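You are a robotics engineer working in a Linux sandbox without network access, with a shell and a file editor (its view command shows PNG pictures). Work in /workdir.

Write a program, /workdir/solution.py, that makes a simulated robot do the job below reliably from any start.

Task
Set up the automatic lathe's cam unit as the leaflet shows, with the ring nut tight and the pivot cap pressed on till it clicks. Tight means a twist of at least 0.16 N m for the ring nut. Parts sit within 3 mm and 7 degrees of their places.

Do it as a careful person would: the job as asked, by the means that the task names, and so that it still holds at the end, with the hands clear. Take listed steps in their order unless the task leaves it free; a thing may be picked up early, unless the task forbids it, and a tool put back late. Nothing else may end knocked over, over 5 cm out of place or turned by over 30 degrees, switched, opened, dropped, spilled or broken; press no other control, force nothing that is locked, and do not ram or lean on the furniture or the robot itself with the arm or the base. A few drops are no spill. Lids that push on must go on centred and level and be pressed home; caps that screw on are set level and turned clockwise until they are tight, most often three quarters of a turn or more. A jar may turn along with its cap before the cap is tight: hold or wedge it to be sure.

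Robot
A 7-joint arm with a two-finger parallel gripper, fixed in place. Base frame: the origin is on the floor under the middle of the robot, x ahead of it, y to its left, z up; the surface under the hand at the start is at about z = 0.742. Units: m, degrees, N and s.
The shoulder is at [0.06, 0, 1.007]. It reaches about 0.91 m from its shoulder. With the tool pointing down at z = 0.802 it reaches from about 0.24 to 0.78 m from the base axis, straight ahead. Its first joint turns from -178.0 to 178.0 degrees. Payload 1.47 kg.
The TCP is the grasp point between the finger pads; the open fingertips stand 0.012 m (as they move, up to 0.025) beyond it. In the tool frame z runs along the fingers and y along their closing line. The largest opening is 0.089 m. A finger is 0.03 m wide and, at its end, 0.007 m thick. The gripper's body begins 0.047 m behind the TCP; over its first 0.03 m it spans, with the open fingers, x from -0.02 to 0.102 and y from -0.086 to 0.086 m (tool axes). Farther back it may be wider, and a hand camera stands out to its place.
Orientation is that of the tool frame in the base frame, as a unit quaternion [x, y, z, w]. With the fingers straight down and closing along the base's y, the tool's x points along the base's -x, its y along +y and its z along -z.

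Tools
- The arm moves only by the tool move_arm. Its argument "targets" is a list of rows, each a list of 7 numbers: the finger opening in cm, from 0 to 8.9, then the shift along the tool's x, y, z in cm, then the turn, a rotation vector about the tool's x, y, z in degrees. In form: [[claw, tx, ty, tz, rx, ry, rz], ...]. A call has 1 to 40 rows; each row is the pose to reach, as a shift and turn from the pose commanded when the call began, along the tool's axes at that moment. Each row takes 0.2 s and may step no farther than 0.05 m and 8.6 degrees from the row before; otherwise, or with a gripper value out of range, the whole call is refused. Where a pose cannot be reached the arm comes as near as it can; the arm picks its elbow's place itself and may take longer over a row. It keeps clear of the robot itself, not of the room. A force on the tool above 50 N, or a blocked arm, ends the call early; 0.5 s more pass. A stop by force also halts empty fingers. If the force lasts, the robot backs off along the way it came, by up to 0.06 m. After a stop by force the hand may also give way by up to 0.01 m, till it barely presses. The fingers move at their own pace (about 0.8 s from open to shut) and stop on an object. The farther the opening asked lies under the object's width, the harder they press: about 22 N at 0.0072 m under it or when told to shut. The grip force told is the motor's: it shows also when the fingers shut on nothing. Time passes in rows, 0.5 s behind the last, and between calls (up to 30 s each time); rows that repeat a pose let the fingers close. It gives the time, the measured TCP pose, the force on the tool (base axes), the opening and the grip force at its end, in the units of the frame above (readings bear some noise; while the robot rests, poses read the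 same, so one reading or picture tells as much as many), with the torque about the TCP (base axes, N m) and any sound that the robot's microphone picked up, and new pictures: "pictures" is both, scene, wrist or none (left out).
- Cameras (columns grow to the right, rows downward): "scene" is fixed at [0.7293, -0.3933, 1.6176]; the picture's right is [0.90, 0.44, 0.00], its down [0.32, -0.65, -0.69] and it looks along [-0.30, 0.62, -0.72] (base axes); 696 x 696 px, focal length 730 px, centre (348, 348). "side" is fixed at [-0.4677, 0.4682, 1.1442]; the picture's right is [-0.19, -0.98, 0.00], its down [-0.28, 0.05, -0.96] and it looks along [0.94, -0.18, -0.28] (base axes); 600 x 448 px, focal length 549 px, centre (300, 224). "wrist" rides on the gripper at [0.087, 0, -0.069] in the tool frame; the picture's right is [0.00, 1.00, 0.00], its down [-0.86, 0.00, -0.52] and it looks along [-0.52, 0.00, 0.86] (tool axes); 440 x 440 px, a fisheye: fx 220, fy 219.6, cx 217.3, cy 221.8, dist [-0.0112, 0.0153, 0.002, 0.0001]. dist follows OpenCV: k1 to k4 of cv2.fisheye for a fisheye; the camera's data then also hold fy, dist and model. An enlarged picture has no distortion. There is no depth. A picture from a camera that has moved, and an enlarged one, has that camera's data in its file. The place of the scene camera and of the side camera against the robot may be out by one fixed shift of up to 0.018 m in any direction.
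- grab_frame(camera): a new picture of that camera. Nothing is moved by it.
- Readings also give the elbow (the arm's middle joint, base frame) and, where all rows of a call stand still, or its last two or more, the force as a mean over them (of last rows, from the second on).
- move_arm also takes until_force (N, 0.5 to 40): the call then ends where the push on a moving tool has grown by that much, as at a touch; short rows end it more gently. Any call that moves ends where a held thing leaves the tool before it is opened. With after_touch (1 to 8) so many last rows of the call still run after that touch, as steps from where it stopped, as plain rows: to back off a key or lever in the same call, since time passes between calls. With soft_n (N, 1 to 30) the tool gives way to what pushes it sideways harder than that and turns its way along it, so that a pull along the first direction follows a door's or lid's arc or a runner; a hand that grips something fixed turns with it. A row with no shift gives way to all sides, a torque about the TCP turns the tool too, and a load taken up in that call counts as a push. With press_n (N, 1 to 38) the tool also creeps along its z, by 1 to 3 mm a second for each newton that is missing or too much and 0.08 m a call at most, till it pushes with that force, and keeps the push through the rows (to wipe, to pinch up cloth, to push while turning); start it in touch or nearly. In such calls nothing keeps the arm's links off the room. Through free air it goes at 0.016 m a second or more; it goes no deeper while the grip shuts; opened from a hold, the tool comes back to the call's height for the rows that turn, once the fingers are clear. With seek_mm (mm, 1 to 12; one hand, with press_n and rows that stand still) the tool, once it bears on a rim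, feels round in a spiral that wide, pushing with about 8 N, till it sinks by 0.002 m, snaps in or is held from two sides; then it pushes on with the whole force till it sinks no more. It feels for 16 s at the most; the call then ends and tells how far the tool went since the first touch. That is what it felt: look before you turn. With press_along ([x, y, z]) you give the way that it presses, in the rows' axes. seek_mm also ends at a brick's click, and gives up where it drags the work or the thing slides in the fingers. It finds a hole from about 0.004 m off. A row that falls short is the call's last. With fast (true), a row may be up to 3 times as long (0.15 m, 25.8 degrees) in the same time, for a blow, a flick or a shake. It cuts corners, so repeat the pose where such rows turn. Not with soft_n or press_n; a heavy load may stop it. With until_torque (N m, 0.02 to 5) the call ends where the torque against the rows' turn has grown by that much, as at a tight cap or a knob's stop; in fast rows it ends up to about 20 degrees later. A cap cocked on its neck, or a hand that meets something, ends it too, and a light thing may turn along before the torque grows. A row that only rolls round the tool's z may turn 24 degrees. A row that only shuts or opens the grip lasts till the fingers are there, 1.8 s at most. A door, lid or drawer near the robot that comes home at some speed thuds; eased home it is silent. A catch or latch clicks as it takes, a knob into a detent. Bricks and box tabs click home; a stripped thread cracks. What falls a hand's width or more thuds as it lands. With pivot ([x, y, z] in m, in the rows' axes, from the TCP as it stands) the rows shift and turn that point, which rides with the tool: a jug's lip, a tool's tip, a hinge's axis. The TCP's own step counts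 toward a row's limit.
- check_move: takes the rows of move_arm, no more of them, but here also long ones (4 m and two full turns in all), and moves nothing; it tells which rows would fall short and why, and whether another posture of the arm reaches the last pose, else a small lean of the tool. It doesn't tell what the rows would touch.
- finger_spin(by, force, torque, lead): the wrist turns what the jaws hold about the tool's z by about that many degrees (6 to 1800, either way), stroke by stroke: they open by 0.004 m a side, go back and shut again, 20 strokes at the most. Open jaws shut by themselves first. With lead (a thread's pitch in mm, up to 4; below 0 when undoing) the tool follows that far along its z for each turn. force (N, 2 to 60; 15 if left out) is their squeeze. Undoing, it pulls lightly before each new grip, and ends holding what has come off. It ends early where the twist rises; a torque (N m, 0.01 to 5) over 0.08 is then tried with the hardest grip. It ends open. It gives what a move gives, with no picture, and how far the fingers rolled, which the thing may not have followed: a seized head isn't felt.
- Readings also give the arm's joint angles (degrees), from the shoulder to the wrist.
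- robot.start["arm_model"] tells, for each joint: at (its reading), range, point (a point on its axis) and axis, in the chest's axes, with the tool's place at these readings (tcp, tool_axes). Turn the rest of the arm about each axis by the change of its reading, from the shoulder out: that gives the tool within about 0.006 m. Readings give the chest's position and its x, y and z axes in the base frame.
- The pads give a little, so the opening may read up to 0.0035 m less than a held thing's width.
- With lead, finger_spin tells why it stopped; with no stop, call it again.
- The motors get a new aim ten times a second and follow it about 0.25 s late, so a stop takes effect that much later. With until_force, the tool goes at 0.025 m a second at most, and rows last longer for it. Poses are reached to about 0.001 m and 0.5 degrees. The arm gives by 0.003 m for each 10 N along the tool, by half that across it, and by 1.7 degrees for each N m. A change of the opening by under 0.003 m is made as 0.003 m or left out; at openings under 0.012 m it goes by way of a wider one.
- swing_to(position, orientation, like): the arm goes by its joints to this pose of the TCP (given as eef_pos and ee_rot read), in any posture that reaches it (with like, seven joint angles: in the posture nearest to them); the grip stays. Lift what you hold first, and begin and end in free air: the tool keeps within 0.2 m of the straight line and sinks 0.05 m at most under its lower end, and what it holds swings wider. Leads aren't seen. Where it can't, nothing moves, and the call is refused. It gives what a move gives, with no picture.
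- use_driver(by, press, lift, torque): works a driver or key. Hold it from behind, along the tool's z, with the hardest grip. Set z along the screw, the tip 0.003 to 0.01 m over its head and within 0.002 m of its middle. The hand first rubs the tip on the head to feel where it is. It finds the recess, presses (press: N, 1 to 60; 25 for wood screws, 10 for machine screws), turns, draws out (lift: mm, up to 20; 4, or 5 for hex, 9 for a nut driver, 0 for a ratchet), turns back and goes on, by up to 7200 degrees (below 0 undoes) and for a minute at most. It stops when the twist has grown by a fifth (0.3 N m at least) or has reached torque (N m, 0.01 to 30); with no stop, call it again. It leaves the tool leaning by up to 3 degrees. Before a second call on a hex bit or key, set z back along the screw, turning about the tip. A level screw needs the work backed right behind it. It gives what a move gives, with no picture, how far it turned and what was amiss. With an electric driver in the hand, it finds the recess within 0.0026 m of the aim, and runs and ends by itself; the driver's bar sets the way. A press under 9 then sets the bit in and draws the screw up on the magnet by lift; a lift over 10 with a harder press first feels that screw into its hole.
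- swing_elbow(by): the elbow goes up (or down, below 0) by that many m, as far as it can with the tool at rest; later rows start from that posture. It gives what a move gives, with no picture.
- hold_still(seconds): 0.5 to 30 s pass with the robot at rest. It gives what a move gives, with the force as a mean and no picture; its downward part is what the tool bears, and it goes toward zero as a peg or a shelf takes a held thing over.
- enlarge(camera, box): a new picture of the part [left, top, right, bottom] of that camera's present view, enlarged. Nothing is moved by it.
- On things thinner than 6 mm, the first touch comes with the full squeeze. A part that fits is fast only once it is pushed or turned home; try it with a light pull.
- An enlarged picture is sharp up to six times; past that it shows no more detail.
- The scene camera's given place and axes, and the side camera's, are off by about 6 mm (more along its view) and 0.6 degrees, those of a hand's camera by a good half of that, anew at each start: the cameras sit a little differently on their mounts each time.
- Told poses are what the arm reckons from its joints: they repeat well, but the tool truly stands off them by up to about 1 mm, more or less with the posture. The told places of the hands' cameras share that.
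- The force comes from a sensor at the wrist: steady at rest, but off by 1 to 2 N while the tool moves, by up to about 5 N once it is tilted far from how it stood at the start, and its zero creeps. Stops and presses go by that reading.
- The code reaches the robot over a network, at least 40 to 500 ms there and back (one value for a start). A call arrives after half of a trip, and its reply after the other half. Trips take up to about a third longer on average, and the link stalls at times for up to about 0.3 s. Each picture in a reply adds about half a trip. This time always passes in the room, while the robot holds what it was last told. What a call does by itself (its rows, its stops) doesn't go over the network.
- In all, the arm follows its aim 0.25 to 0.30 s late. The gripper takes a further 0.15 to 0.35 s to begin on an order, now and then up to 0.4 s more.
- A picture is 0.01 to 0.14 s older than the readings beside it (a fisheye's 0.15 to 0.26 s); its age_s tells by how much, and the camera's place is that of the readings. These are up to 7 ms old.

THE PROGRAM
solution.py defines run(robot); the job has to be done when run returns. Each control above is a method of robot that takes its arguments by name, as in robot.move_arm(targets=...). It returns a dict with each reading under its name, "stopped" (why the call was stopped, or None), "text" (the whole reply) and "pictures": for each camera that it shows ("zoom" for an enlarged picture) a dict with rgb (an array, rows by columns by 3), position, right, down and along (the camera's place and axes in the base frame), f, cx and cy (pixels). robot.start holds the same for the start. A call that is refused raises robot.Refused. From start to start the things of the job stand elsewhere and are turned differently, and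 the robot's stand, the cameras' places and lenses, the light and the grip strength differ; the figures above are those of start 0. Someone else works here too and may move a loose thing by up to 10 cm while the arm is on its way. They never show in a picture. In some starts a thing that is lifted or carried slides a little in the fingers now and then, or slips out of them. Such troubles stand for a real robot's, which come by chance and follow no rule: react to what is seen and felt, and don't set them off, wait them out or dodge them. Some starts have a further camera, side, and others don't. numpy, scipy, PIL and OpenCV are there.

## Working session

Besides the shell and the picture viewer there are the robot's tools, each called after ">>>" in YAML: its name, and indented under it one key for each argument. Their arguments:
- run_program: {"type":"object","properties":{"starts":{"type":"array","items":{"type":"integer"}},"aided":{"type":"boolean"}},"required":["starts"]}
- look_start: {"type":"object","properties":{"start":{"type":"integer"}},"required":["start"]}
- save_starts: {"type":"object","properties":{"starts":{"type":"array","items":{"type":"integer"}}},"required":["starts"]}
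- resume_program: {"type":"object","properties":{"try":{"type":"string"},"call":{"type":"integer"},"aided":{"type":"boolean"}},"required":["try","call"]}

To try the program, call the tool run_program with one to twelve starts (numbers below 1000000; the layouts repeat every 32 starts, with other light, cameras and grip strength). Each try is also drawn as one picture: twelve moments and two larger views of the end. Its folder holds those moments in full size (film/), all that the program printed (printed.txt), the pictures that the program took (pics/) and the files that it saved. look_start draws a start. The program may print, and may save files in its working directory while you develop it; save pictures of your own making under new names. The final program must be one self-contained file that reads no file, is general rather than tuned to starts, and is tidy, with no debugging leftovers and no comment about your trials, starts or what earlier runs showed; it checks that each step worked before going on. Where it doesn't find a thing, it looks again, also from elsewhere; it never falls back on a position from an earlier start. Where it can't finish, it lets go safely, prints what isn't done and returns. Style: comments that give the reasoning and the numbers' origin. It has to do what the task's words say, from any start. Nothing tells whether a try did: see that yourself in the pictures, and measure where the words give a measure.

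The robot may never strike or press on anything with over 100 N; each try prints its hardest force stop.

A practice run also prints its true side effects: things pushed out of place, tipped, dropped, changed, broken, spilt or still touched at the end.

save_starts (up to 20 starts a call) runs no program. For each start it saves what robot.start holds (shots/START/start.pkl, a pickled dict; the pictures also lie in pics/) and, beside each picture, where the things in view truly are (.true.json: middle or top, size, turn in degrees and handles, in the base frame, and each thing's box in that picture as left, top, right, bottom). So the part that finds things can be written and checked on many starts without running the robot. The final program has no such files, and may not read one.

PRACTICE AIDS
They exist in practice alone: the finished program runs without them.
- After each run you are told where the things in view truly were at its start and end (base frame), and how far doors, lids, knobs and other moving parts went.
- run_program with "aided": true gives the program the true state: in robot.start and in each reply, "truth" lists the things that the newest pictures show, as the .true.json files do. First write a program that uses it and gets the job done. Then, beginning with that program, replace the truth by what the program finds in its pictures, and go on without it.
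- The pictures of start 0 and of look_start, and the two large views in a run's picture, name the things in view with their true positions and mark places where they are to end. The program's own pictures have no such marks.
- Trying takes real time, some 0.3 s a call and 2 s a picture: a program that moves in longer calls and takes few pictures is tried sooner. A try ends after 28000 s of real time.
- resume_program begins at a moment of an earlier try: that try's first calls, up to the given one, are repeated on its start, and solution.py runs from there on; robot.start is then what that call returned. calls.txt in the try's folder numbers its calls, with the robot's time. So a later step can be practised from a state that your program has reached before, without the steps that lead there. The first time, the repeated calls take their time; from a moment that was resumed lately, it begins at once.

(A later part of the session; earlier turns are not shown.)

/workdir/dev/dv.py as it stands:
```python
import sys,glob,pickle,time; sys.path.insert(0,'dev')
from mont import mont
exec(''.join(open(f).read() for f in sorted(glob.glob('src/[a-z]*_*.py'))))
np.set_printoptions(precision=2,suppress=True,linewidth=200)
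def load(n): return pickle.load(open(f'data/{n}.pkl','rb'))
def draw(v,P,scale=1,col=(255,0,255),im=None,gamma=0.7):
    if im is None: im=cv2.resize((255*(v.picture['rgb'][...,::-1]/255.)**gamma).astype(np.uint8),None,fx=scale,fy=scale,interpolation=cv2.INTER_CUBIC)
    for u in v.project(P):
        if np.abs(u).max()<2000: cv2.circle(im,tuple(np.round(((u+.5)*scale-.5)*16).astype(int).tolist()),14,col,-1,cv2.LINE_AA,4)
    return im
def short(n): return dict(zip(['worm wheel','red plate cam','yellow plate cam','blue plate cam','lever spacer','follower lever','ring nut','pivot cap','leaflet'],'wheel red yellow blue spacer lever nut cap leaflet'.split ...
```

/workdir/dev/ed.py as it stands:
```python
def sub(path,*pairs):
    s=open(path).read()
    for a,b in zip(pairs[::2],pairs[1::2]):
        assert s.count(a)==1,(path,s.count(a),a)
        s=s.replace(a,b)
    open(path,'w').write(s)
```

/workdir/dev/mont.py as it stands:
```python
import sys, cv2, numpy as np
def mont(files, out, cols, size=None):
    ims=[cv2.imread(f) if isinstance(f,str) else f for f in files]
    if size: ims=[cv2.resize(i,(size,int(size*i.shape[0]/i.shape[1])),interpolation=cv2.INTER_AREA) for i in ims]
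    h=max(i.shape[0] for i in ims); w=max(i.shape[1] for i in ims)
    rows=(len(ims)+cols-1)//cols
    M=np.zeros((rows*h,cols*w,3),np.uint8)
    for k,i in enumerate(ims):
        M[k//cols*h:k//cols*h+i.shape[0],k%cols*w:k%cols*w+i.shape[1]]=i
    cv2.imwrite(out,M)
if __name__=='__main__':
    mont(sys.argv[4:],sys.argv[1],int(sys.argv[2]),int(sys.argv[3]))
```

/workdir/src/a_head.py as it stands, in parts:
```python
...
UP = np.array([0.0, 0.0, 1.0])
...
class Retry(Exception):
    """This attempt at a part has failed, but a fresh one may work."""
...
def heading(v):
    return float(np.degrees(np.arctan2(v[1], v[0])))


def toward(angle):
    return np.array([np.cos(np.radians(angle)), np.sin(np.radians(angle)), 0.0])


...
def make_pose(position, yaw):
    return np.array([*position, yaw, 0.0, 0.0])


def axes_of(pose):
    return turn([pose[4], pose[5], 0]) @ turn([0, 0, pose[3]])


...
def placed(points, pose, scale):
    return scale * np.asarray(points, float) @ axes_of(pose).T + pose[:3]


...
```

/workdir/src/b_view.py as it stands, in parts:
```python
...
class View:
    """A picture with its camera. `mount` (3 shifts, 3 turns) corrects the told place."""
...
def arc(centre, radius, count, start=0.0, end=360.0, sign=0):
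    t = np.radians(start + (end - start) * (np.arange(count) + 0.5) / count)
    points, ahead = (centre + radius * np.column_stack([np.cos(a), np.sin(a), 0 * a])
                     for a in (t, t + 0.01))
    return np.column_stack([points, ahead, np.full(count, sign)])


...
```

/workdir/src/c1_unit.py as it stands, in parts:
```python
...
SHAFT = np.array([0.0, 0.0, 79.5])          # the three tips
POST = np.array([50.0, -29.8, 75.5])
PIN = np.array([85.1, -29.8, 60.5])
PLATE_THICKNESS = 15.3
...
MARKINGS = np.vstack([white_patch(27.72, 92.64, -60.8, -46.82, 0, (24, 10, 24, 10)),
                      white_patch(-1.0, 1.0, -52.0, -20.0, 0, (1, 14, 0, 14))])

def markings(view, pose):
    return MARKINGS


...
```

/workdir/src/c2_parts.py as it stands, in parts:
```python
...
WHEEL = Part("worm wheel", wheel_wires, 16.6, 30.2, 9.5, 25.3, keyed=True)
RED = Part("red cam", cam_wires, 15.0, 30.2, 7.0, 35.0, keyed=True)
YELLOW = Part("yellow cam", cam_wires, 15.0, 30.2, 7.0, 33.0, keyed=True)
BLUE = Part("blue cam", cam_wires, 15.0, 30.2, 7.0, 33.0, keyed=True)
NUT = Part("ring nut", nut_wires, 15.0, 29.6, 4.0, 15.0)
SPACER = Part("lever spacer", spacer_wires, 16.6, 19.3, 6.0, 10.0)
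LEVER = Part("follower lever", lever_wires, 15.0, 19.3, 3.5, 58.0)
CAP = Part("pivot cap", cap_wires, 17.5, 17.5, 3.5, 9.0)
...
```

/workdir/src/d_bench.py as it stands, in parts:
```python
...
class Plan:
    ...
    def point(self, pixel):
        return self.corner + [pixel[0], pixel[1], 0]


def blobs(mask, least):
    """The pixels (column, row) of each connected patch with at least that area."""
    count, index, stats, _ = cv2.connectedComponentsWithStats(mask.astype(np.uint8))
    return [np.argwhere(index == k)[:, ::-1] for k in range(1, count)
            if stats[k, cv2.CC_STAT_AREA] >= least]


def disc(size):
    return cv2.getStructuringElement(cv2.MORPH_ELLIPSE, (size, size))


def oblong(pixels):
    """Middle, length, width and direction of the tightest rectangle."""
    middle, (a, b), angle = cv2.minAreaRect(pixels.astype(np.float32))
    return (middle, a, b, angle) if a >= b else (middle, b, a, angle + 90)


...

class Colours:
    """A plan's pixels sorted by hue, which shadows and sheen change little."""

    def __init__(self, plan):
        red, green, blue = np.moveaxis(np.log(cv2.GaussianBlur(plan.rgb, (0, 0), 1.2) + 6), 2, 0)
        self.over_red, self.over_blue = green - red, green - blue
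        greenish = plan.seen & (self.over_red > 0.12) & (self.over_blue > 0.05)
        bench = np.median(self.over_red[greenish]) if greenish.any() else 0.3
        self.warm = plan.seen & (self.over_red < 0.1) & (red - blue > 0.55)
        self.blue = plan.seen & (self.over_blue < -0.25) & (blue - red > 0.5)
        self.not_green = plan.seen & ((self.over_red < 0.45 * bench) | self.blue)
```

View /workdir/view/a.png

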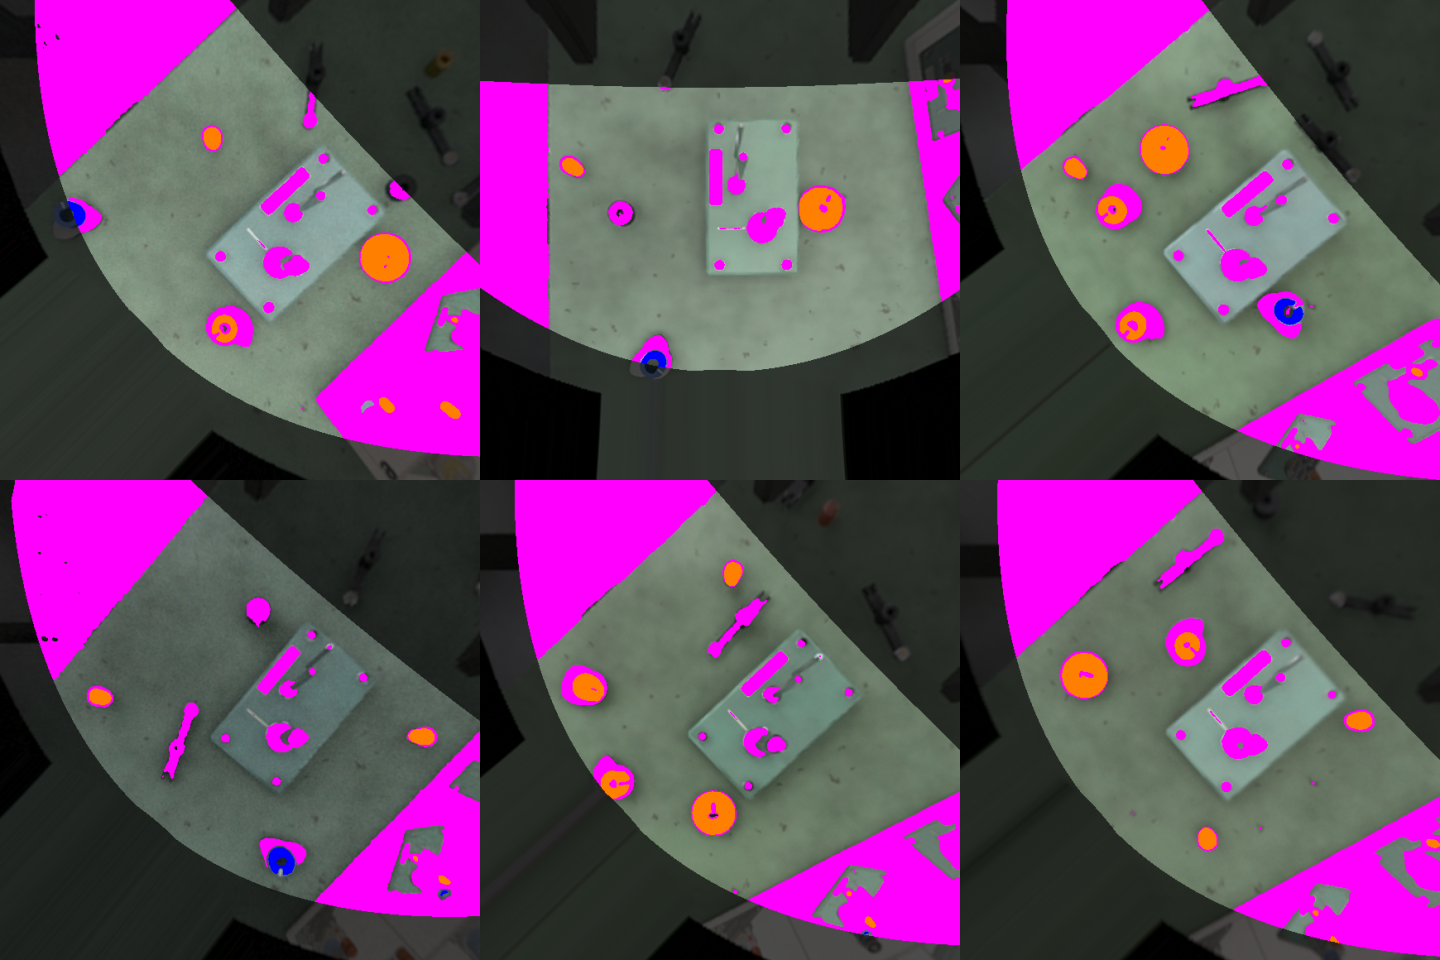

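```bash
cd /workdir; df -h . | tail -1; python3 - <<'EOF'
s=open('src/d_bench.py').read()
s=s[:s.index('class Colours')]
s+='''def filled(mask):
    outlines, _ = cv2.findContours(mask.astype(np.uint8), cv2.RETR_EXTERNAL,
                                   cv2.CHAIN_APPROX_SIMPLE)
    return cv2.drawContours(np.zeros(mask.shape, np.uint8), outlines, -1, 1, -1) > 0


def grown(mask, by):
    return cv2.dilate(mask.astype(np.uint8), disc(2 * by + 1)) > 0


def closed(mask, size):
    return cv2.morphologyEx(mask.astype(np.uint8), cv2.MORPH_CLOSE, disc(size)) > 0


@dataclass(eq=False)
class Sighting:
    part: Part
    pose: np.ndarray


class BenchLook(Plan):
    """What one wide picture shows on the green bench. It goes by hue, which shadows and
    sheen change little: log(green / red) is about 0.3 on the bench, 0 on black and grey
    parts, -0.2 on brass and yellow, -0.55 on the orange cap and -0.8 on the red hub."""

    def __init__(self, view, unit, scale):
        self.eye, self.scale = view.eye, scale
        self.bench = unit[2] - PLATE_THICKNESS * scale
        # Most of what shows of the parts lies about 10 above the bench.
        super().__init__(view, view.eye, 300, self.bench + 10)
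        red, green, blue = np.moveaxis(np.log(cv2.GaussianBlur(self.rgb, (0, 0), 1.2) + 6), 2, 0)
        greenish = self.seen & (green - red > 0.12) & (green - blue > 0.05)
        if not greenish.any():
            raise Retry("the bench is not in view")
        warm = (green - red < 0.1) & (red - blue > 0.55)
        bluish = (blue - green > 0.25) & (blue - red > 0.5)
        other = self.seen & ((green - red < 0.5 * np.median((green - red)[greenish])) | bluish)
        self.redness = (red - green) / np.maximum(red - blue, 0.1)
        self.paleness = red - np.median(red[greenish])

        # Floor and leaflet are far larger than any heap of parts.
        self.beyond = np.zeros_like(other)
        for pixels in blobs(other, 7000):
            self.beyond[pixels[:, 1], pixels[:, 0]] = True
        top = np.zeros_like(other)
        for pixels in sorted(blobs(self.seen & ~self.beyond, 1), key=len)[-1:]:
            top[pixels[:, 1], pixels[:, 0]] = True
        self.top = filled(top)
        self.things = other & self.top & ~self.unit_mask(unit)
        self.bare = self.top & ~other
        self.rim = grown(~self.top, 3)
        self.sightings = self.coloured(self.things & warm, self.things & bluish)
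        self.sightings += self.black(self.things, warm | bluish)

    def pixels_of(self, points):
        """Where points at any height appear in the plan."""
        sight = points - self.eye
        flat = self.eye + sight * (self.corner[2] - self.eye[2]) / sight[..., 2:]
        return np.rint((flat - self.corner)[..., :2]).astype(np.int32)

    def unit_mask(self, unit):
        mask = np.zeros(self.seen.shape, np.uint8)
        for outline in FITTINGS:
            cv2.fillConvexPoly(mask, cv2.convexHull(self.pixels_of(placed(outline, unit, self.scale))), 1)
        return grown(mask, 2)

    def covers(self, point, radius):
        """Whether all within that radius of a point on the bench is in view."""
        pixels = self.pixels_of(arc(point[:3], radius, 8)[:, :3])
        inside = np.all((pixels >= 0) & (pixels < len(self.seen)))
        return bool(inside and self.seen[pixels[:, 1], pixels[:, 0]].all())

    def patches(self, mask, least):
        """Of each patch that is wholly in view: pixels, pose, length and width (unscaled)."""
        for pixels in blobs(filled(closed(mask, 5)), least):
            if not self.rim[pixels[:, 1], pixels[:, 0]].any():
                middle, length, width, angle = oblong(pixels)
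                pose = make_pose([*self.point(middle)[:2], self.bench], angle)
                yield pixels, pose, length / self.scale, width / self.scale

    def coloured(self, warm, bluish):
        found = [Sighting(BLUE, pose) for _, pose, _, _ in self.patches(bluish, 250)]
        for pixels, pose, _, width in self.patches(warm, 150):
            # Redness is at most 0.3 on brass and yellow, at least 0.37 on orange and red.
            red = np.median(self.redness[pixels[:, 1], pixels[:, 0]]) > 0.33
            if width < 23.5:
                found.append(Sighting(CAP if red else SPACER, pose))
            else:
                found.append(Sighting(RED if red else YELLOW if width < 42 else WHEEL, pose))
        return found

    def black(self, things, coloured):
        found = []
        for pixels, pose, length, width in self.patches(things, 300):
            if coloured[pixels[:, 1], pixels[:, 0]].mean() > 0.15:
                continue
            if length > 80 and width < 45:
                found.append(Sighting(LEVER, pose))
            elif length < 48 and width > 21:
                found.append(Sighting(NUT, pose))
        return found

    def points_of(self, mask, z, every=1):
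        """A mask's pixels as points, were they at height z."""
        rows, columns = every * np.array(np.nonzero(mask[::every, ::every]))
        flat = self.corner + np.column_stack([columns, rows, 0 * rows])
        return self.eye + (flat - self.eye) * (z - self.eye[2]) / (self.corner[2] - self.eye[2])

    def paper_border(self):
        """Bench points that touch something large and pale."""
        return self.points_of(self.top & grown(self.beyond & (self.paleness > 0.5), 4), self.bench)


def leaflet_points(border, unit):
    """Points all over the leaflet's face, from the longest straight stretch of the paper's
    border behind the unit. Its easel leans it back by 25 degrees or more."""
    border = border[(border - unit[:3]) @ toward(unit[3] + 90) > 50]
    foot, back = border[:0], None
    for angle in unit[3] + np.arange(50, 130, 0.5) if len(border) else ():
        depth = border @ toward(angle)
        counts, bins = np.histogram(depth, np.arange(depth.min(), depth.max() + 6, 3))
        on_line = border[np.abs(depth - bins[counts.argmax()] - 1.5) < 3]
        if len(on_line) > len(foot):
            foot, back = on_line, toward(angle)
    if len(foot) < 200:
        return np.zeros((0, 3))
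    side, middle = np.cross(back, UP), foot.mean(0)
    ends = (foot - middle) @ side
    return np.array([middle + s * side + h * (UP + back * np.tan(np.radians(25)))
                     for s in np.arange(ends.min() - 10, ends.max() + 20, 10)
                     for h in (0, 8, 16, 24, *range(35, 290, 15))])


'''
open('src/d_bench.py','w').write(s)
import sys; sys.path.insert(0,'dev')
from ed import sub
sub('src/c1_unit.py','''

def markings(''','''

def column(at, radius, top):
    return np.vstack([arc([at[0], at[1], z], radius, 12)[:, :3] for z in (0, top)])


PLATE_X, PLATE_Y = (-58.0, 134.0), (-66.0, 44.0)
BOLTS = [(x, y) for x in (-45.5, 121.0) for y in (-52.5, 30.5)]
# Point sets whose hulls cover all on the plate that isn't green.
FITTINGS = [MARKINGS[:68, :3], MARKINGS[68:, :3], column(SHAFT, 19, 3), column(POST, 12, 3),
            column(SHAFT, 9.5, SHAFT[2]), column(POST, 5, POST[2]), column(PIN, 3, PIN[2]),
            *(column(at, 8, 6) for at in BOLTS)]


def markings(''')
EOF
cat > dev/t1.py <<'EOF'
exec(open('dev/dv.py').read())
PART=dict(wheel=WHEEL,red=RED,yellow=YELLOW,blue=BLUE,spacer=SPACER,lever=LEVER,nut=NUT,cap=CAP)
rel=[]
for c in (0,2,3,4,5,6,7,8,9,10,11,12,13,14,15):
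    D=load(f'c{c}'); s=D['scale']; T=[t for t in D['truth'] if t['name']!='leaflet']; hits=np.zeros(len(T),int); bad=[]; B=[]; t0=time.time()
    for j,d in enumerate([d for d in D['out'] if d['tag'] in('survey','hoverwide')]):
        L=BenchLook(View(d['pic'],D['mount']),D['unit'],s)
        if d['tag']=='survey': B.append(L.paper_border())
        h0=hits.copy()
        for g in L.sightings:
            k=[i for i,t in enumerate(T) if PART[short(t['name'])] is g.part and np.linalg.norm(np.array(t['centre'][:2])*1000-g.pose[:2])<13]
            if k: hits[k[0]]+=1
            else: bad.append((j,g.part.name,g.pose[:2]))
        for i,t in enumerate(T):
            if hits[i]==h0[i] and L.covers(np.array(t['centre'])*1000,PART[short(t['name'])].span+8): bad.append(('miss',j,t['name']))
    P=leaflet_points(np.vstack(B),D['unit']); f=P[P[:,2]<P[:,2].min()+1]
    rel+=[(np.array(t['centre'])*1000-D['unit'][:3])@axes_of(D['unit']) for t in T]
    print(c,hits,bad,'leaf',P.mean(0),round(heading(f[-1]-f[0])),len(f)*10,round(time.time()-t0,1), 'r',np.hypot(*(placed(SHAFT,D['unit'],s)[:2]-[60,0])).round())
print(np.min(rel,0),np.max(rel,0))
EOF
python3 dev/t1.py
```

```text
/dev/vda        252G  2.0G   80G   3% /Traceback (most recent call last):
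  File "/workdir/dev/t1.py", line 16, in <module>
    P=leaflet_points(np.vstack(B),D['unit']); f=P[P[:,2]<P[:,2].min()+1]
                                                         ~~~~~~~~~~^^
    return umr_minimum(a, axis, None, out, keepdims, initial, where)
ValueError: zero-size array to reduction operation minimum which has no identity
```

```bash
cd /workdir && ls -la . src dev data && wc -l src/* dev/*.py && cat src/a_head.py src/b_view.py
```

```text
.:
total 72
drwxr-xr-x 10 agent agent  4096 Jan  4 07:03 .
drwxr-xr-x 22 root  root   4096 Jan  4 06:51 ..
drwxr-xr-x  2 agent agent  4096 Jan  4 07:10 data
drwxr-xr-x  2 agent agent  4096 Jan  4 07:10 dev
drwxr-xr-x  2 agent agent  4096 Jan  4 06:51 pics
drwxr-xr-x 24 agent agent  4096 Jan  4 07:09 runs
drwxr-xr-x 18 agent agent  4096 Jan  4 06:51 shots
-rw-r--r--  1 agent agent 29975 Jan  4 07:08 solution.py
drwxr-xr-x  2 agent agent  4096 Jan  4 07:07 src
drwxr-xr-x  3 agent agent  4096 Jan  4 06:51 start0
drwxr-xr-x  2 agent agent  4096 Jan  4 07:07 view

data:
total 182144
drwxr-xr-x  2 agent agent     4096 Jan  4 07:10 .
drwxr-xr-x 10 agent agent     4096 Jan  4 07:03 ..
-rw-r--r--  1 agent agent 22473276 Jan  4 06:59 base0.pkl
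-rw-r--r--  1 agent agent      647 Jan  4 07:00 base0_x.pkl
-rw-r--r--  1 agent agent 12789960 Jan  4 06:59 base1.pkl
-rw-r--r--  1 agent agent      647 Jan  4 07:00 base1_x.pkl
-rw-r--r--  1 agent agent  5815867 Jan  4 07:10 c0.pkl
-rw-r--r--  1 agent agent  5815867 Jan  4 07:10 c10.pkl
-rw-r--r--  1 agent agent  5815867 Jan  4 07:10 c11.pkl
-rw-r--r--  1 agent agent  5816006 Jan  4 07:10 c12.pkl
-rw-r--r--  1 agent agent  5816006 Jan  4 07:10 c13.pkl
-rw-r--r--  1 agent agent  5815867 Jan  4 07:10 c14.pkl
-rw-r--r--  1 agent agent  5815867 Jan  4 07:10 c15.pkl
-rw-r--r--  1 agent agent  5815867 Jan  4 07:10 c2.pkl
-rw-r--r--  1 agent agent  5815867 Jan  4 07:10 c3.pkl
-rw-r--r--  1 agent agent 23257569 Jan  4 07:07 c4.pkl
-rw-r--r--  1 agent agent 23257569 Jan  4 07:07 c5.pkl
-rw-r--r--  1 agent agent  5815867 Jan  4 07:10 c6.pkl
-rw-r--r--  1 agent agent  5815867 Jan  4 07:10 c7.pkl
-rw-r--r--  1 agent agent  5815867 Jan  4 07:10 c8.pkl
-rw-r--r--  1 agent agent 23257569 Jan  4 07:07 c9.pkl
-rw-r--r--  1 agent agent 11653000 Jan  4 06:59 parts1.pkl

dev:
total 52
drwxr-xr-x  2 agent agent 4096 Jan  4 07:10 .
drwxr-xr-x 10 agent agent 4096 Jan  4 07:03 ..
-rw-r--r--  1 agent agent 2338 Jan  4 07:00 ba.py
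-rw-r--r--  1 agent agent 2999 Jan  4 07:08 collect.py
-rw-r--r--  1 agent agent 2727 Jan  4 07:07 dimba.py
-rw-r--r--  1 agent agent 1403 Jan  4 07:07 dims.py
-rw-r--r--  1 agent agent  881 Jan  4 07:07 dv.py
-rw-r--r--  1 agent agent  192 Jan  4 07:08 ed.py
-rw-r--r--  1 agent agent 1243 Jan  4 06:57 kin.py
-rw-r--r--  1 agent agent 1838 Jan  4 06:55 lib0.py
-rw-r--r--  1 agent agent  613 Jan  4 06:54 mont.py
-rw-r--r--  1 agent agent 1336 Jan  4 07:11 t1.py
-rw-r--r--  1 agent agent 3040 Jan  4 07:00 vis0.py

src:
total 52
drwxr-xr-x  2 agent agent 4096 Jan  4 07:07 .
drwxr-xr-x 10 agent agent 4096 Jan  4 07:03 ..
-rw-r--r--  1 agent agent 2488 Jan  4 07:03 a_head.py
-rw-r--r--  1 agent agent 7566 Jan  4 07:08 b_view.py
-rw-r--r--  1 agent agent 2879 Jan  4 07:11 c1_unit.py
-rw-r--r--  1 agent agent 4962 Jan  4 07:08 c2_parts.py
-rw-r--r--  1 agent agent 8555 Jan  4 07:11 d_bench.py
-rw-r--r--  1 agent agent 7553 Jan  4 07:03 e_arm.py
   81 src/a_head.py
  149 src/b_view.py
   60 src/c1_unit.py
  113 src/c2_parts.py
  184 src/d_bench.py
  160 src/e_arm.py
   28 dev/ba.py
   47 dev/collect.py
   34 dev/dimba.py
   22 dev/dims.py
   11 dev/dv.py
    6 dev/ed.py
   23 dev/kin.py
   34 dev/lib0.py
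   12 dev/mont.py
   19 dev/t1.py
   52 dev/vis0.py
 1035 total
"""Set up the automatic lathe's cam unit as its leaflet shows.

The leaflet's order: worm wheel, red, yellow and blue cam onto the flatted shaft (white
marks over the plate's white line), ring nut, spacer onto the pivot post, three levers
(roller at the cams, fork round the guide pin), pivot cap.

Everything is found with the hand camera. Colour blobs on the bench tell roughly where
the parts lie; wire models fitted to edges in enlarged pictures tell it to a few tenths
of a millimetre, on the bench, in the fingers and once more when they are seated.

Lengths are in mm, angles in degrees, forces in N. A pose is x, y, z, turn about the
vertical, and two small tilts (about the base frame's x and y).
"""
from dataclasses import dataclass

import cv2
import numpy as np
from scipy.ndimage import gaussian_filter1d
from scipy.optimize import least_squares
from scipy.spatial.transform import Rotation

UP = np.array([0.0, 0.0, 1.0])
BENCH_GUESS = 742.0     # the task's figure, good to 10 mm; used only until it is measured


class Failure(Exception):
    """The job can't go on."""


class Retry(Exception):
    """This attempt at a part has failed, but a fresh one may work."""


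# ---------------------------------------------------------------- geometry

def wrap(angle):
    return (angle + 180.0) % 360.0 - 180.0


def heading(v):
    return float(np.degrees(np.arctan2(v[1], v[0])))


def toward(angle):
    return np.array([np.cos(np.radians(angle)), np.sin(np.radians(angle)), 0.0])


def turn(rotvec):
    return cv2.Rodrigues(np.radians(np.asarray(rotvec, float)))[0]


def rotvec_of(matrix):
    return Rotation.from_matrix(matrix).as_rotvec(degrees=True)


def make_pose(position, yaw):
    return np.array([*position, yaw, 0.0, 0.0])


def axes_of(pose):
    return turn([pose[4], pose[5], 0]) @ turn([0, 0, pose[3]])


def pose_from(position, axes):
    """The pose of a frame that is less than upside down."""
    hinge = np.cross(UP, axes[:, 2])
    size = np.linalg.norm(hinge)
    tilt = hinge / max(size, 1e-9) * np.degrees(np.arctan2(size, axes[2, 2]))
    return np.array([*position, heading(turn(-tilt) @ axes[:, 0]), *tilt[:2]])


def placed(points, pose, scale):
    return scale * np.asarray(points, float) @ axes_of(pose).T + pose[:3]


def tool_axes(yaw, lean=0.0):
    """Fingers down, the camera's side toward `yaw`; a lean swings the fingers that way."""
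    x = toward(yaw)
    return np.column_stack([x, np.cross(-UP, x), -UP]) @ turn([0, lean, 0])


# ---------------------------------------------------------------- pictures

class View:
    """A picture with its camera. `mount` (3 shifts, 3 turns) corrects the told place."""

    def __init__(self, picture, mount=np.zeros(6)):
        self.picture = picture
        self.rgb = picture["rgb"].astype(np.float32)
        self.size = np.array(self.rgb.shape[1::-1])
        told = np.column_stack([picture[k] for k in ("right", "down", "along")])
        self.told_axes = Rotation.from_matrix(told).as_matrix()
        self.focal = np.array([picture["f"], picture.get("fy", picture["f"])])
        # The told centre counts from the first pixel's corner, arrays from its middle.
        self.centre = np.array([picture["cx"], picture["cy"]]) - 0.5
        self.set_mount(mount)

    def set_mount(self, mount):
        self.eye = 1000 * np.asarray(self.picture["position"]) + self.told_axes @ mount[:3]
        self.axes = self.told_axes @ turn(mount[3:])

    def project(self, points):
        p = (points - self.eye) @ self.axes
        if self.picture.get("model") == "fisheye":
            r = np.maximum(np.hypot(p[..., 0], p[..., 1]), 1e-9)
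            angle = np.arctan2(r, p[..., 2])
            gain = angle * np.polyval([*self.picture["dist"][::-1], 1], angle ** 2) / r
        else:
            gain = 1 / np.maximum(p[..., 2], 1e-9)
        return p[..., :2] * gain[..., None] * self.focal + self.centre

    def shows(self, pixels, margin=3):
        return np.all((pixels > margin) & (pixels < self.size - 1 - margin), axis=-1)

    def sample(self, pixels, image=None):
        return cv2.remap(self.rgb if image is None else image, pixels.astype(np.float32), None,
                         cv2.INTER_CUBIC, borderMode=cv2.BORDER_REPLICATE)

    def pixels_per_mm(self, point):
        return self.focal[0] / ((point[:3] - self.eye) @ self.axes[:, 2])


# A wire model is an array with a row for each edge point: the point, a second point a
# little farther along the edge, and a sign: +1 or -1 where the left side (seen from
# above) is known to be the brighter or the darker one, 0 for any change of colour.

def line(a, b, count, sign=0):
    a, b = np.array(a, float), np.array(b, float)
    points = a + np.outer(np.arange(1, count + 1) / (count + 1), b - a)
    ahead = points + 0.1 * (b - a) / np.linalg.norm(b - a)
    return np.column_stack([points, ahead, np.full(count, sign)])


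def arc(centre, radius, count, start=0.0, end=360.0, sign=0):
    t = np.radians(start + (end - start) * (np.arange(count) + 0.5) / count)
    points, ahead = (centre + radius * np.column_stack([np.cos(a), np.sin(a), 0 * a])
                     for a in (t, t + 0.01))
    return np.column_stack([points, ahead, np.full(count, sign)])


def white_patch(x0, x1, y0, y1, z, counts):
    corners = [(x0, y0, z), (x1, y0, z), (x1, y1, z), (x0, y1, z), (x0, y0, z)]
    return np.vstack([line(a, b, n, 1) for a, b, n in zip(corners, corners[1:], counts)])


def drawn(view, wires, pose, scale):
    """The pixels of a wire model's points, and the normals there (to the edges' left)."""
    pixels = view.project(placed(wires[:, :3], pose, scale))
    along = view.project(placed(wires[:, 3:6], pose, scale)) - pixels
    along /= np.linalg.norm(along, axis=1, keepdims=True)
    return pixels, np.column_stack([along[:, 1], -along[:, 0]])


def contrast(slope, level, sign):
    """Edge strength from colour slopes, relative to the brightness so that edges on black
    parts count too; the 30 grey levels keep their grain from counting."""
    grey = slope.mean(-1)
    # Hue weighs threefold: sheen can make a black part as bright as the bench, but not green.
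    strength = np.where(sign != 0, grey * sign, np.hypot(grey, 3 * slope.std(-1)))
    return strength / (level.mean(-1) + 30)


def find_edges(view, wires, pose, scale, reach):
    """The best edge within `reach` pixels across each wire point: pixel, normal, strength."""
    pixels, normals = drawn(view, wires, pose, scale)
    steps = np.arange(-reach - 3, reach + 3.01, 0.25)
    across = pixels[:, None] + normals[:, None] * steps[:, None]
    along = normals[:, None, ::-1] * [1, -1]
    level = np.mean([view.sample(across + k * along) for k in (-2, -1, 0, 1, 2)], axis=0)
    slope = 4 * gaussian_filter1d(level, 3.0, axis=1, order=1)
    strength = contrast(slope, level.mean(1, keepdims=True), wires[:, 6:])
    before, here, after = strength[:, :-2], strength[:, 1:-1], strength[:, 2:]
    steps = steps[1:-1]
    peaks = (here >= before) & (here > after) & (np.abs(steps) <= reach)
    best = np.argmax(np.where(peaks, here * np.exp(-(steps / reach) ** 2), -1), axis=1)
    a, b, c = (v[np.arange(len(best)), best] for v in (before, here, after))
    found = peaks.any(1) & view.shows(pixels)
    offset = steps[best] + 0.125 * (a - c) / np.minimum(a - 2 * b + c, -1e-9)
    return pixels + normals * np.where(found, offset, 0)[:, None], normals, np.where(found, b, 0)


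def edge_errors(view, wires, pose, scale, edges):
    """Pixel distances of the wires from their edges; faint edges (grain) weigh nothing."""
    pixels, normals, strength = edges
    miss = ((view.project(placed(wires[:, :3], pose, scale)) - pixels) * normals).sum(1)
    return miss * np.clip((strength - 0.01) / 0.04, 0, 1)


def search(view, model, poses, scale, radius):
    """Of these poses, each shifted up to `radius` sideways, the one most on edges."""
    step = 0.8
    blur = max(0.5 * step * view.pixels_per_mm(poses[0]), 1.0)
    level = cv2.GaussianBlur(view.rgb, (0, 0), blur)
    slope_v, slope_u = (blur * g for g in np.gradient(level, axis=(0, 1)))
    ticks = step * np.arange(-round(radius / step), round(radius / step) + 1)
    shifts = np.array([(x, y, 0) for x in ticks for y in ticks if np.hypot(x, y) <= radius])
    best_score, best_pose = -np.inf, None
    for pose in poses:
        wires = model(view, pose)
        normals = drawn(view, wires, pose, scale)[1]
        pixels = view.project(placed(wires[:, :3], pose, scale) + shifts[:, None])
        u, v = np.moveaxis(np.clip(np.rint(pixels), 0, view.size - 1).astype(int), -1, 0)
        slope = slope_u[v, u] * normals[:, :1] + slope_v[v, u] * normals[:, 1:]
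        # Saturating makes many fair edges beat a few glaring ones.
        votes = np.tanh(contrast(slope, level[v, u], wires[:, 6]) / 0.08)
        scores = (votes * view.shows(pixels)).mean(1)
        if scores.max() > best_score:
            best_score, best_pose = scores.max(), pose + [*shifts[scores.argmax()], 0, 0, 0]
    return best_pose


def refine(view, model, pose, scale, doubt):
    """Pull a pose onto the picture's edges. `doubt` is how far each of its six figures may
    be off. Gives the pose and the share of the wires that then lie on an edge."""
    prior, per_mm = pose, view.pixels_per_mm(pose)
    for reach in np.maximum(per_mm * np.array([1.5, 1.0, 0.6, 0.4]), 1.5):
        wires = model(view, pose)
        edges = find_edges(view, wires, pose, scale, reach)

        def errors(change):
            miss = edge_errors(view, wires, prior + change * doubt, scale, edges) / (reach / 3)
            return np.concatenate([miss / np.sqrt(1 + miss ** 2), change / 2])

        pose = prior + least_squares(errors, (pose - prior) / doubt, method="lm",
                                     xtol=1e-4, ftol=1e-4).x * doubt
    pixels, _, strength = find_edges(view, wires, pose, scale, reach)
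    miss = np.linalg.norm(pixels - drawn(view, wires, pose, scale)[0], axis=1)
    return pose, float(np.mean((strength > 0.02) & (miss < 0.7 * reach)))
```

```bash
cd /workdir && cat src/c1_unit.py src/c2_parts.py
```

```text
# ---------------------------------------------------------------- the unit

# The kit's dimensions were measured by triangulation in hand camera pictures. They all
# share one scale factor, which is measured anew from the plate's label and line.
# The unit's frame: origin on the plate's top at the shaft, x along the levers toward the
# guide pin; the white line runs along -y.
SHAFT = np.array([0.0, 0.0, 79.5])          # the three tips
POST = np.array([50.0, -29.8, 75.5])
PIN = np.array([85.1, -29.8, 60.5])
PLATE_THICKNESS = 15.3
LABEL_MIDDLE = np.array([60.2, -53.8, 0.0])
MARKINGS_MIDDLE = np.array([45.0, -42.0, 0.0])
MARKINGS = np.vstack([white_patch(27.72, 92.64, -60.8, -46.82, 0, (24, 10, 24, 10)),
                      white_patch(-1.0, 1.0, -52.0, -20.0, 0, (1, 14, 0, 14))])


def column(at, radius, top):
    return np.vstack([arc([at[0], at[1], z], radius, 12)[:, :3] for z in (0, top)])


PLATE_X, PLATE_Y = (-58.0, 134.0), (-66.0, 44.0)
BOLTS = [(x, y) for x in (-45.5, 121.0) for y in (-52.5, 30.5)]
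# Point sets whose hulls cover all on the plate that isn't green.
FITTINGS = [MARKINGS[:68, :3], MARKINGS[68:, :3], column(SHAFT, 19, 3), column(POST, 12, 3),
            column(SHAFT, 9.5, SHAFT[2]), column(POST, 5, POST[2]), column(PIN, 3, PIN[2]),
            *(column(at, 8, 6) for at in BOLTS)]


def markings(view, pose):
    return MARKINGS


def fit_markings(view, pose, scale, radius):
    """The plate's pose by one picture; a loose height stands in for the unknown scale."""
    pose = search(view, markings, [pose + [0, 0, 0, a, 0, 0] for a in (-2, 0, 2)], scale, radius)
    for _ in range(2):
        pose, share = refine(view, markings, pose, scale, np.array([15, 15, 20, 3, 0.4, 0.4]))
    return pose, share


def calibrate(sightings, scale):
    """The plate's pose, the kit's scale and the camera's mount error that together explain
    several sightings (view, pose at this scale), with the median miss in pixels."""
    edges = [find_edges(view, MARKINGS, pose, scale, 2.0) for view, pose in sightings]
    # The task gives the mount error as about 3.5 mm and 0.35 degrees. The told tool
    # positions scatter by some 0.15 mm between postures, so each view may shift that much.
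    doubt = np.array([3.5] * 3 + [0.35] * 3 + [0.15] * 3 * len(sightings))

    def misses(x):
        for (view, _), found, shift in zip(sightings, edges, x[11:].reshape(-1, 3)):
            view.set_mount(x[5:11])
            yield edge_errors(view, MARKINGS, make_pose(x[:3] + shift, x[3]), x[4], found)

    x = np.concatenate([sightings[-1][1][:4], [scale], 0 * doubt])
    for loss in ("linear", "soft_l1"):
        x = least_squares(lambda x: np.concatenate([*misses(x), 0.4 * x[5:] / doubt]), x,
                          loss=loss, f_scale=0.5, x_scale="jac").x
    return make_pose(x[:3], x[3]), x[4], x[5:11], np.median(np.abs([*misses(x)]))


# ---------------------------------------------------------------- the parts

# A part's frame has its origin under its bore; seated, its axes are those of the unit.

def drum(eye, radius, low, high, count=24):
    """The outline of an upright cylinder seen from `eye`: far rim, near foot and flanks."""
    near = heading(eye)
    spread = np.degrees(np.arccos(radius / max(np.hypot(*eye[:2]), radius + 0.1)))
    wires = [arc([0, 0, high], radius, count, near + spread, near + 360 - spread)]
    if spread > 30:
        wires.append(arc([0, 0, low], radius, count, near - spread, near + spread))
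        for flank in (radius * toward(near - spread), radius * toward(near + spread)):
            wires.append(line(flank + low * UP, flank + high * UP, count // 5))
    return np.vstack(wires)


def hub_wires(top):
    """The top face of a keyed hub: rim, D-shaped bore, and the white mark on the flat."""
    return np.vstack([arc([0, 0, top], 15.3, 48), arc([0, 0, top], 9.65, 36, -42, 222),
                      line((-6.2, -6.9, top), (6.2, -6.9, top), 12),
                      white_patch(-1.0, 1.0, -15.0, -7.4, top, (0, 10, 0, 10))])


def wheel_wires(eye):
    return hub_wires(16.6)


def cam_wires(eye):
    return hub_wires(15.0)


def nut_wires(eye):
    return np.vstack([drum(eye, 14.8, 3.6, 14.2), arc([0, 0, 14.0], 5.85, 20, sign=-1)])


def spacer_wires(eye):
    return np.vstack([drum(eye, 9.7, 0.5, 15.8), arc([0, 0, 15.6], 4.85, 20, sign=-1)])


def cap_wires(eye):
    return np.vstack([drum(eye, 8.8, 0.3, 14.8), arc([0, 0, 17.5], 5.6, 12)])


ROLLER = np.array([-50.0, 0.0, 0.0])


def lever_wires(eye):
    """Hub, roller with its rivet, and the long edges of arm and fork."""
    near = heading(eye)
    roller = drum(eye - ROLLER, 7.9, 0.8, 5.4, 10) + [*ROLLER, *ROLLER, 0]
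    flat = [roller[roller[:, 0] < -45], arc(ROLLER + 7.1 * UP, 2.75, 10)]
    # Each edge: from x, to x, at y, the side (in y) on which the lever ends, points.
    for x0, x1, y, outward, count in ((-42, -10, 5.5, 1, 12), (9, 43, 6.9, 1, 14),
                                      (31, 43, 3.25, -1, 5)):
        for side in (1, -1):
            # Where the flank is in view, the outline is its lower edge.
            z = 0.5 if (eye[1] - side * y) * side * outward > 0 else 5.1
            flat.append(line((x0, side * y, z), (x1, side * y, z), count))
    flat = np.vstack(flat)
    # Leave out what lies behind the hub.
    sight = (eye - flat[:, :3]) / (eye[2] - flat[:, 2:3])
    miss = [np.hypot(*(flat[:, :2] + sight[:, :2] * (z - flat[:, 2:3])).T) for z in (8, 15)]
    return np.vstack([flat[np.min(miss, axis=0) > 11], arc([0, 0, 14.0], 4.85, 16, sign=-1),
                      arc([0, 0, 14.3], 9.75, 20, near + 70, near + 290)])


@dataclass(frozen=True)
class Part:
    name: str
    wires: object       # the wire model as seen from an eye in the part's frame
    height: float
    width: float        # across the round hub, where it is held
    hold: float         # the fingertips' height over its foot: clear of disc or bench
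    span: float         # the radius that all of it lies within
    keyed: bool = False

    def model(self, scale):
        """The wire model as search() and refine() want it."""
        return lambda view, pose: self.wires((view.eye - pose[:3]) @ axes_of(pose) / scale)


WHEEL = Part("worm wheel", wheel_wires, 16.6, 30.2, 9.5, 25.3, keyed=True)
RED = Part("red cam", cam_wires, 15.0, 30.2, 7.0, 35.0, keyed=True)
YELLOW = Part("yellow cam", cam_wires, 15.0, 30.2, 7.0, 33.0, keyed=True)
BLUE = Part("blue cam", cam_wires, 15.0, 30.2, 7.0, 33.0, keyed=True)
NUT = Part("ring nut", nut_wires, 15.0, 29.6, 4.0, 15.0)
SPACER = Part("lever spacer", spacer_wires, 16.6, 19.3, 6.0, 10.0)
LEVER = Part("follower lever", lever_wires, 15.0, 19.3, 3.5, 58.0)
CAP = Part("pivot cap", cap_wires, 17.5, 17.5, 3.5, 9.0)


def turn_by_mark(view, part, pose, scale):
    """The pose turned so that its mark lies on the whitest spoke of the hub's top."""
    angles = np.arange(0, 360, 2)
    spokes = np.array([[r * toward(a) + part.height * UP for r in (10.5, 11.5, 12.5, 13.5)]
                       for a in angles])
    pale = view.sample(view.project(placed(spokes, pose, scale))).min(axis=2).mean(axis=1)
    mark = angles[np.argmax(gaussian_filter1d(pale, 1.5, mode="wrap"))]
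    return pose + [0, 0, 0, mark + 90, 0, 0]


def fit_part(view, part, guess, scale, radius, doubt, turns=(0,)):
    """A part's pose within `radius` of a guess, and the share of its edges that were seen."""
    model = part.model(scale)
    if part.keyed:
        rings = np.vstack([arc(part.height * UP, r, 36) for r in (15.3, 9.65)])
        guess = search(view, lambda *_: rings, [guess], scale, radius)
        guess = turn_by_mark(view, part, guess, scale)
    else:
        guess = search(view, model, [guess + [0, 0, 0, a, 0, 0] for a in turns], scale, radius)
    return refine(view, model, guess, scale, np.array(doubt, float))
```

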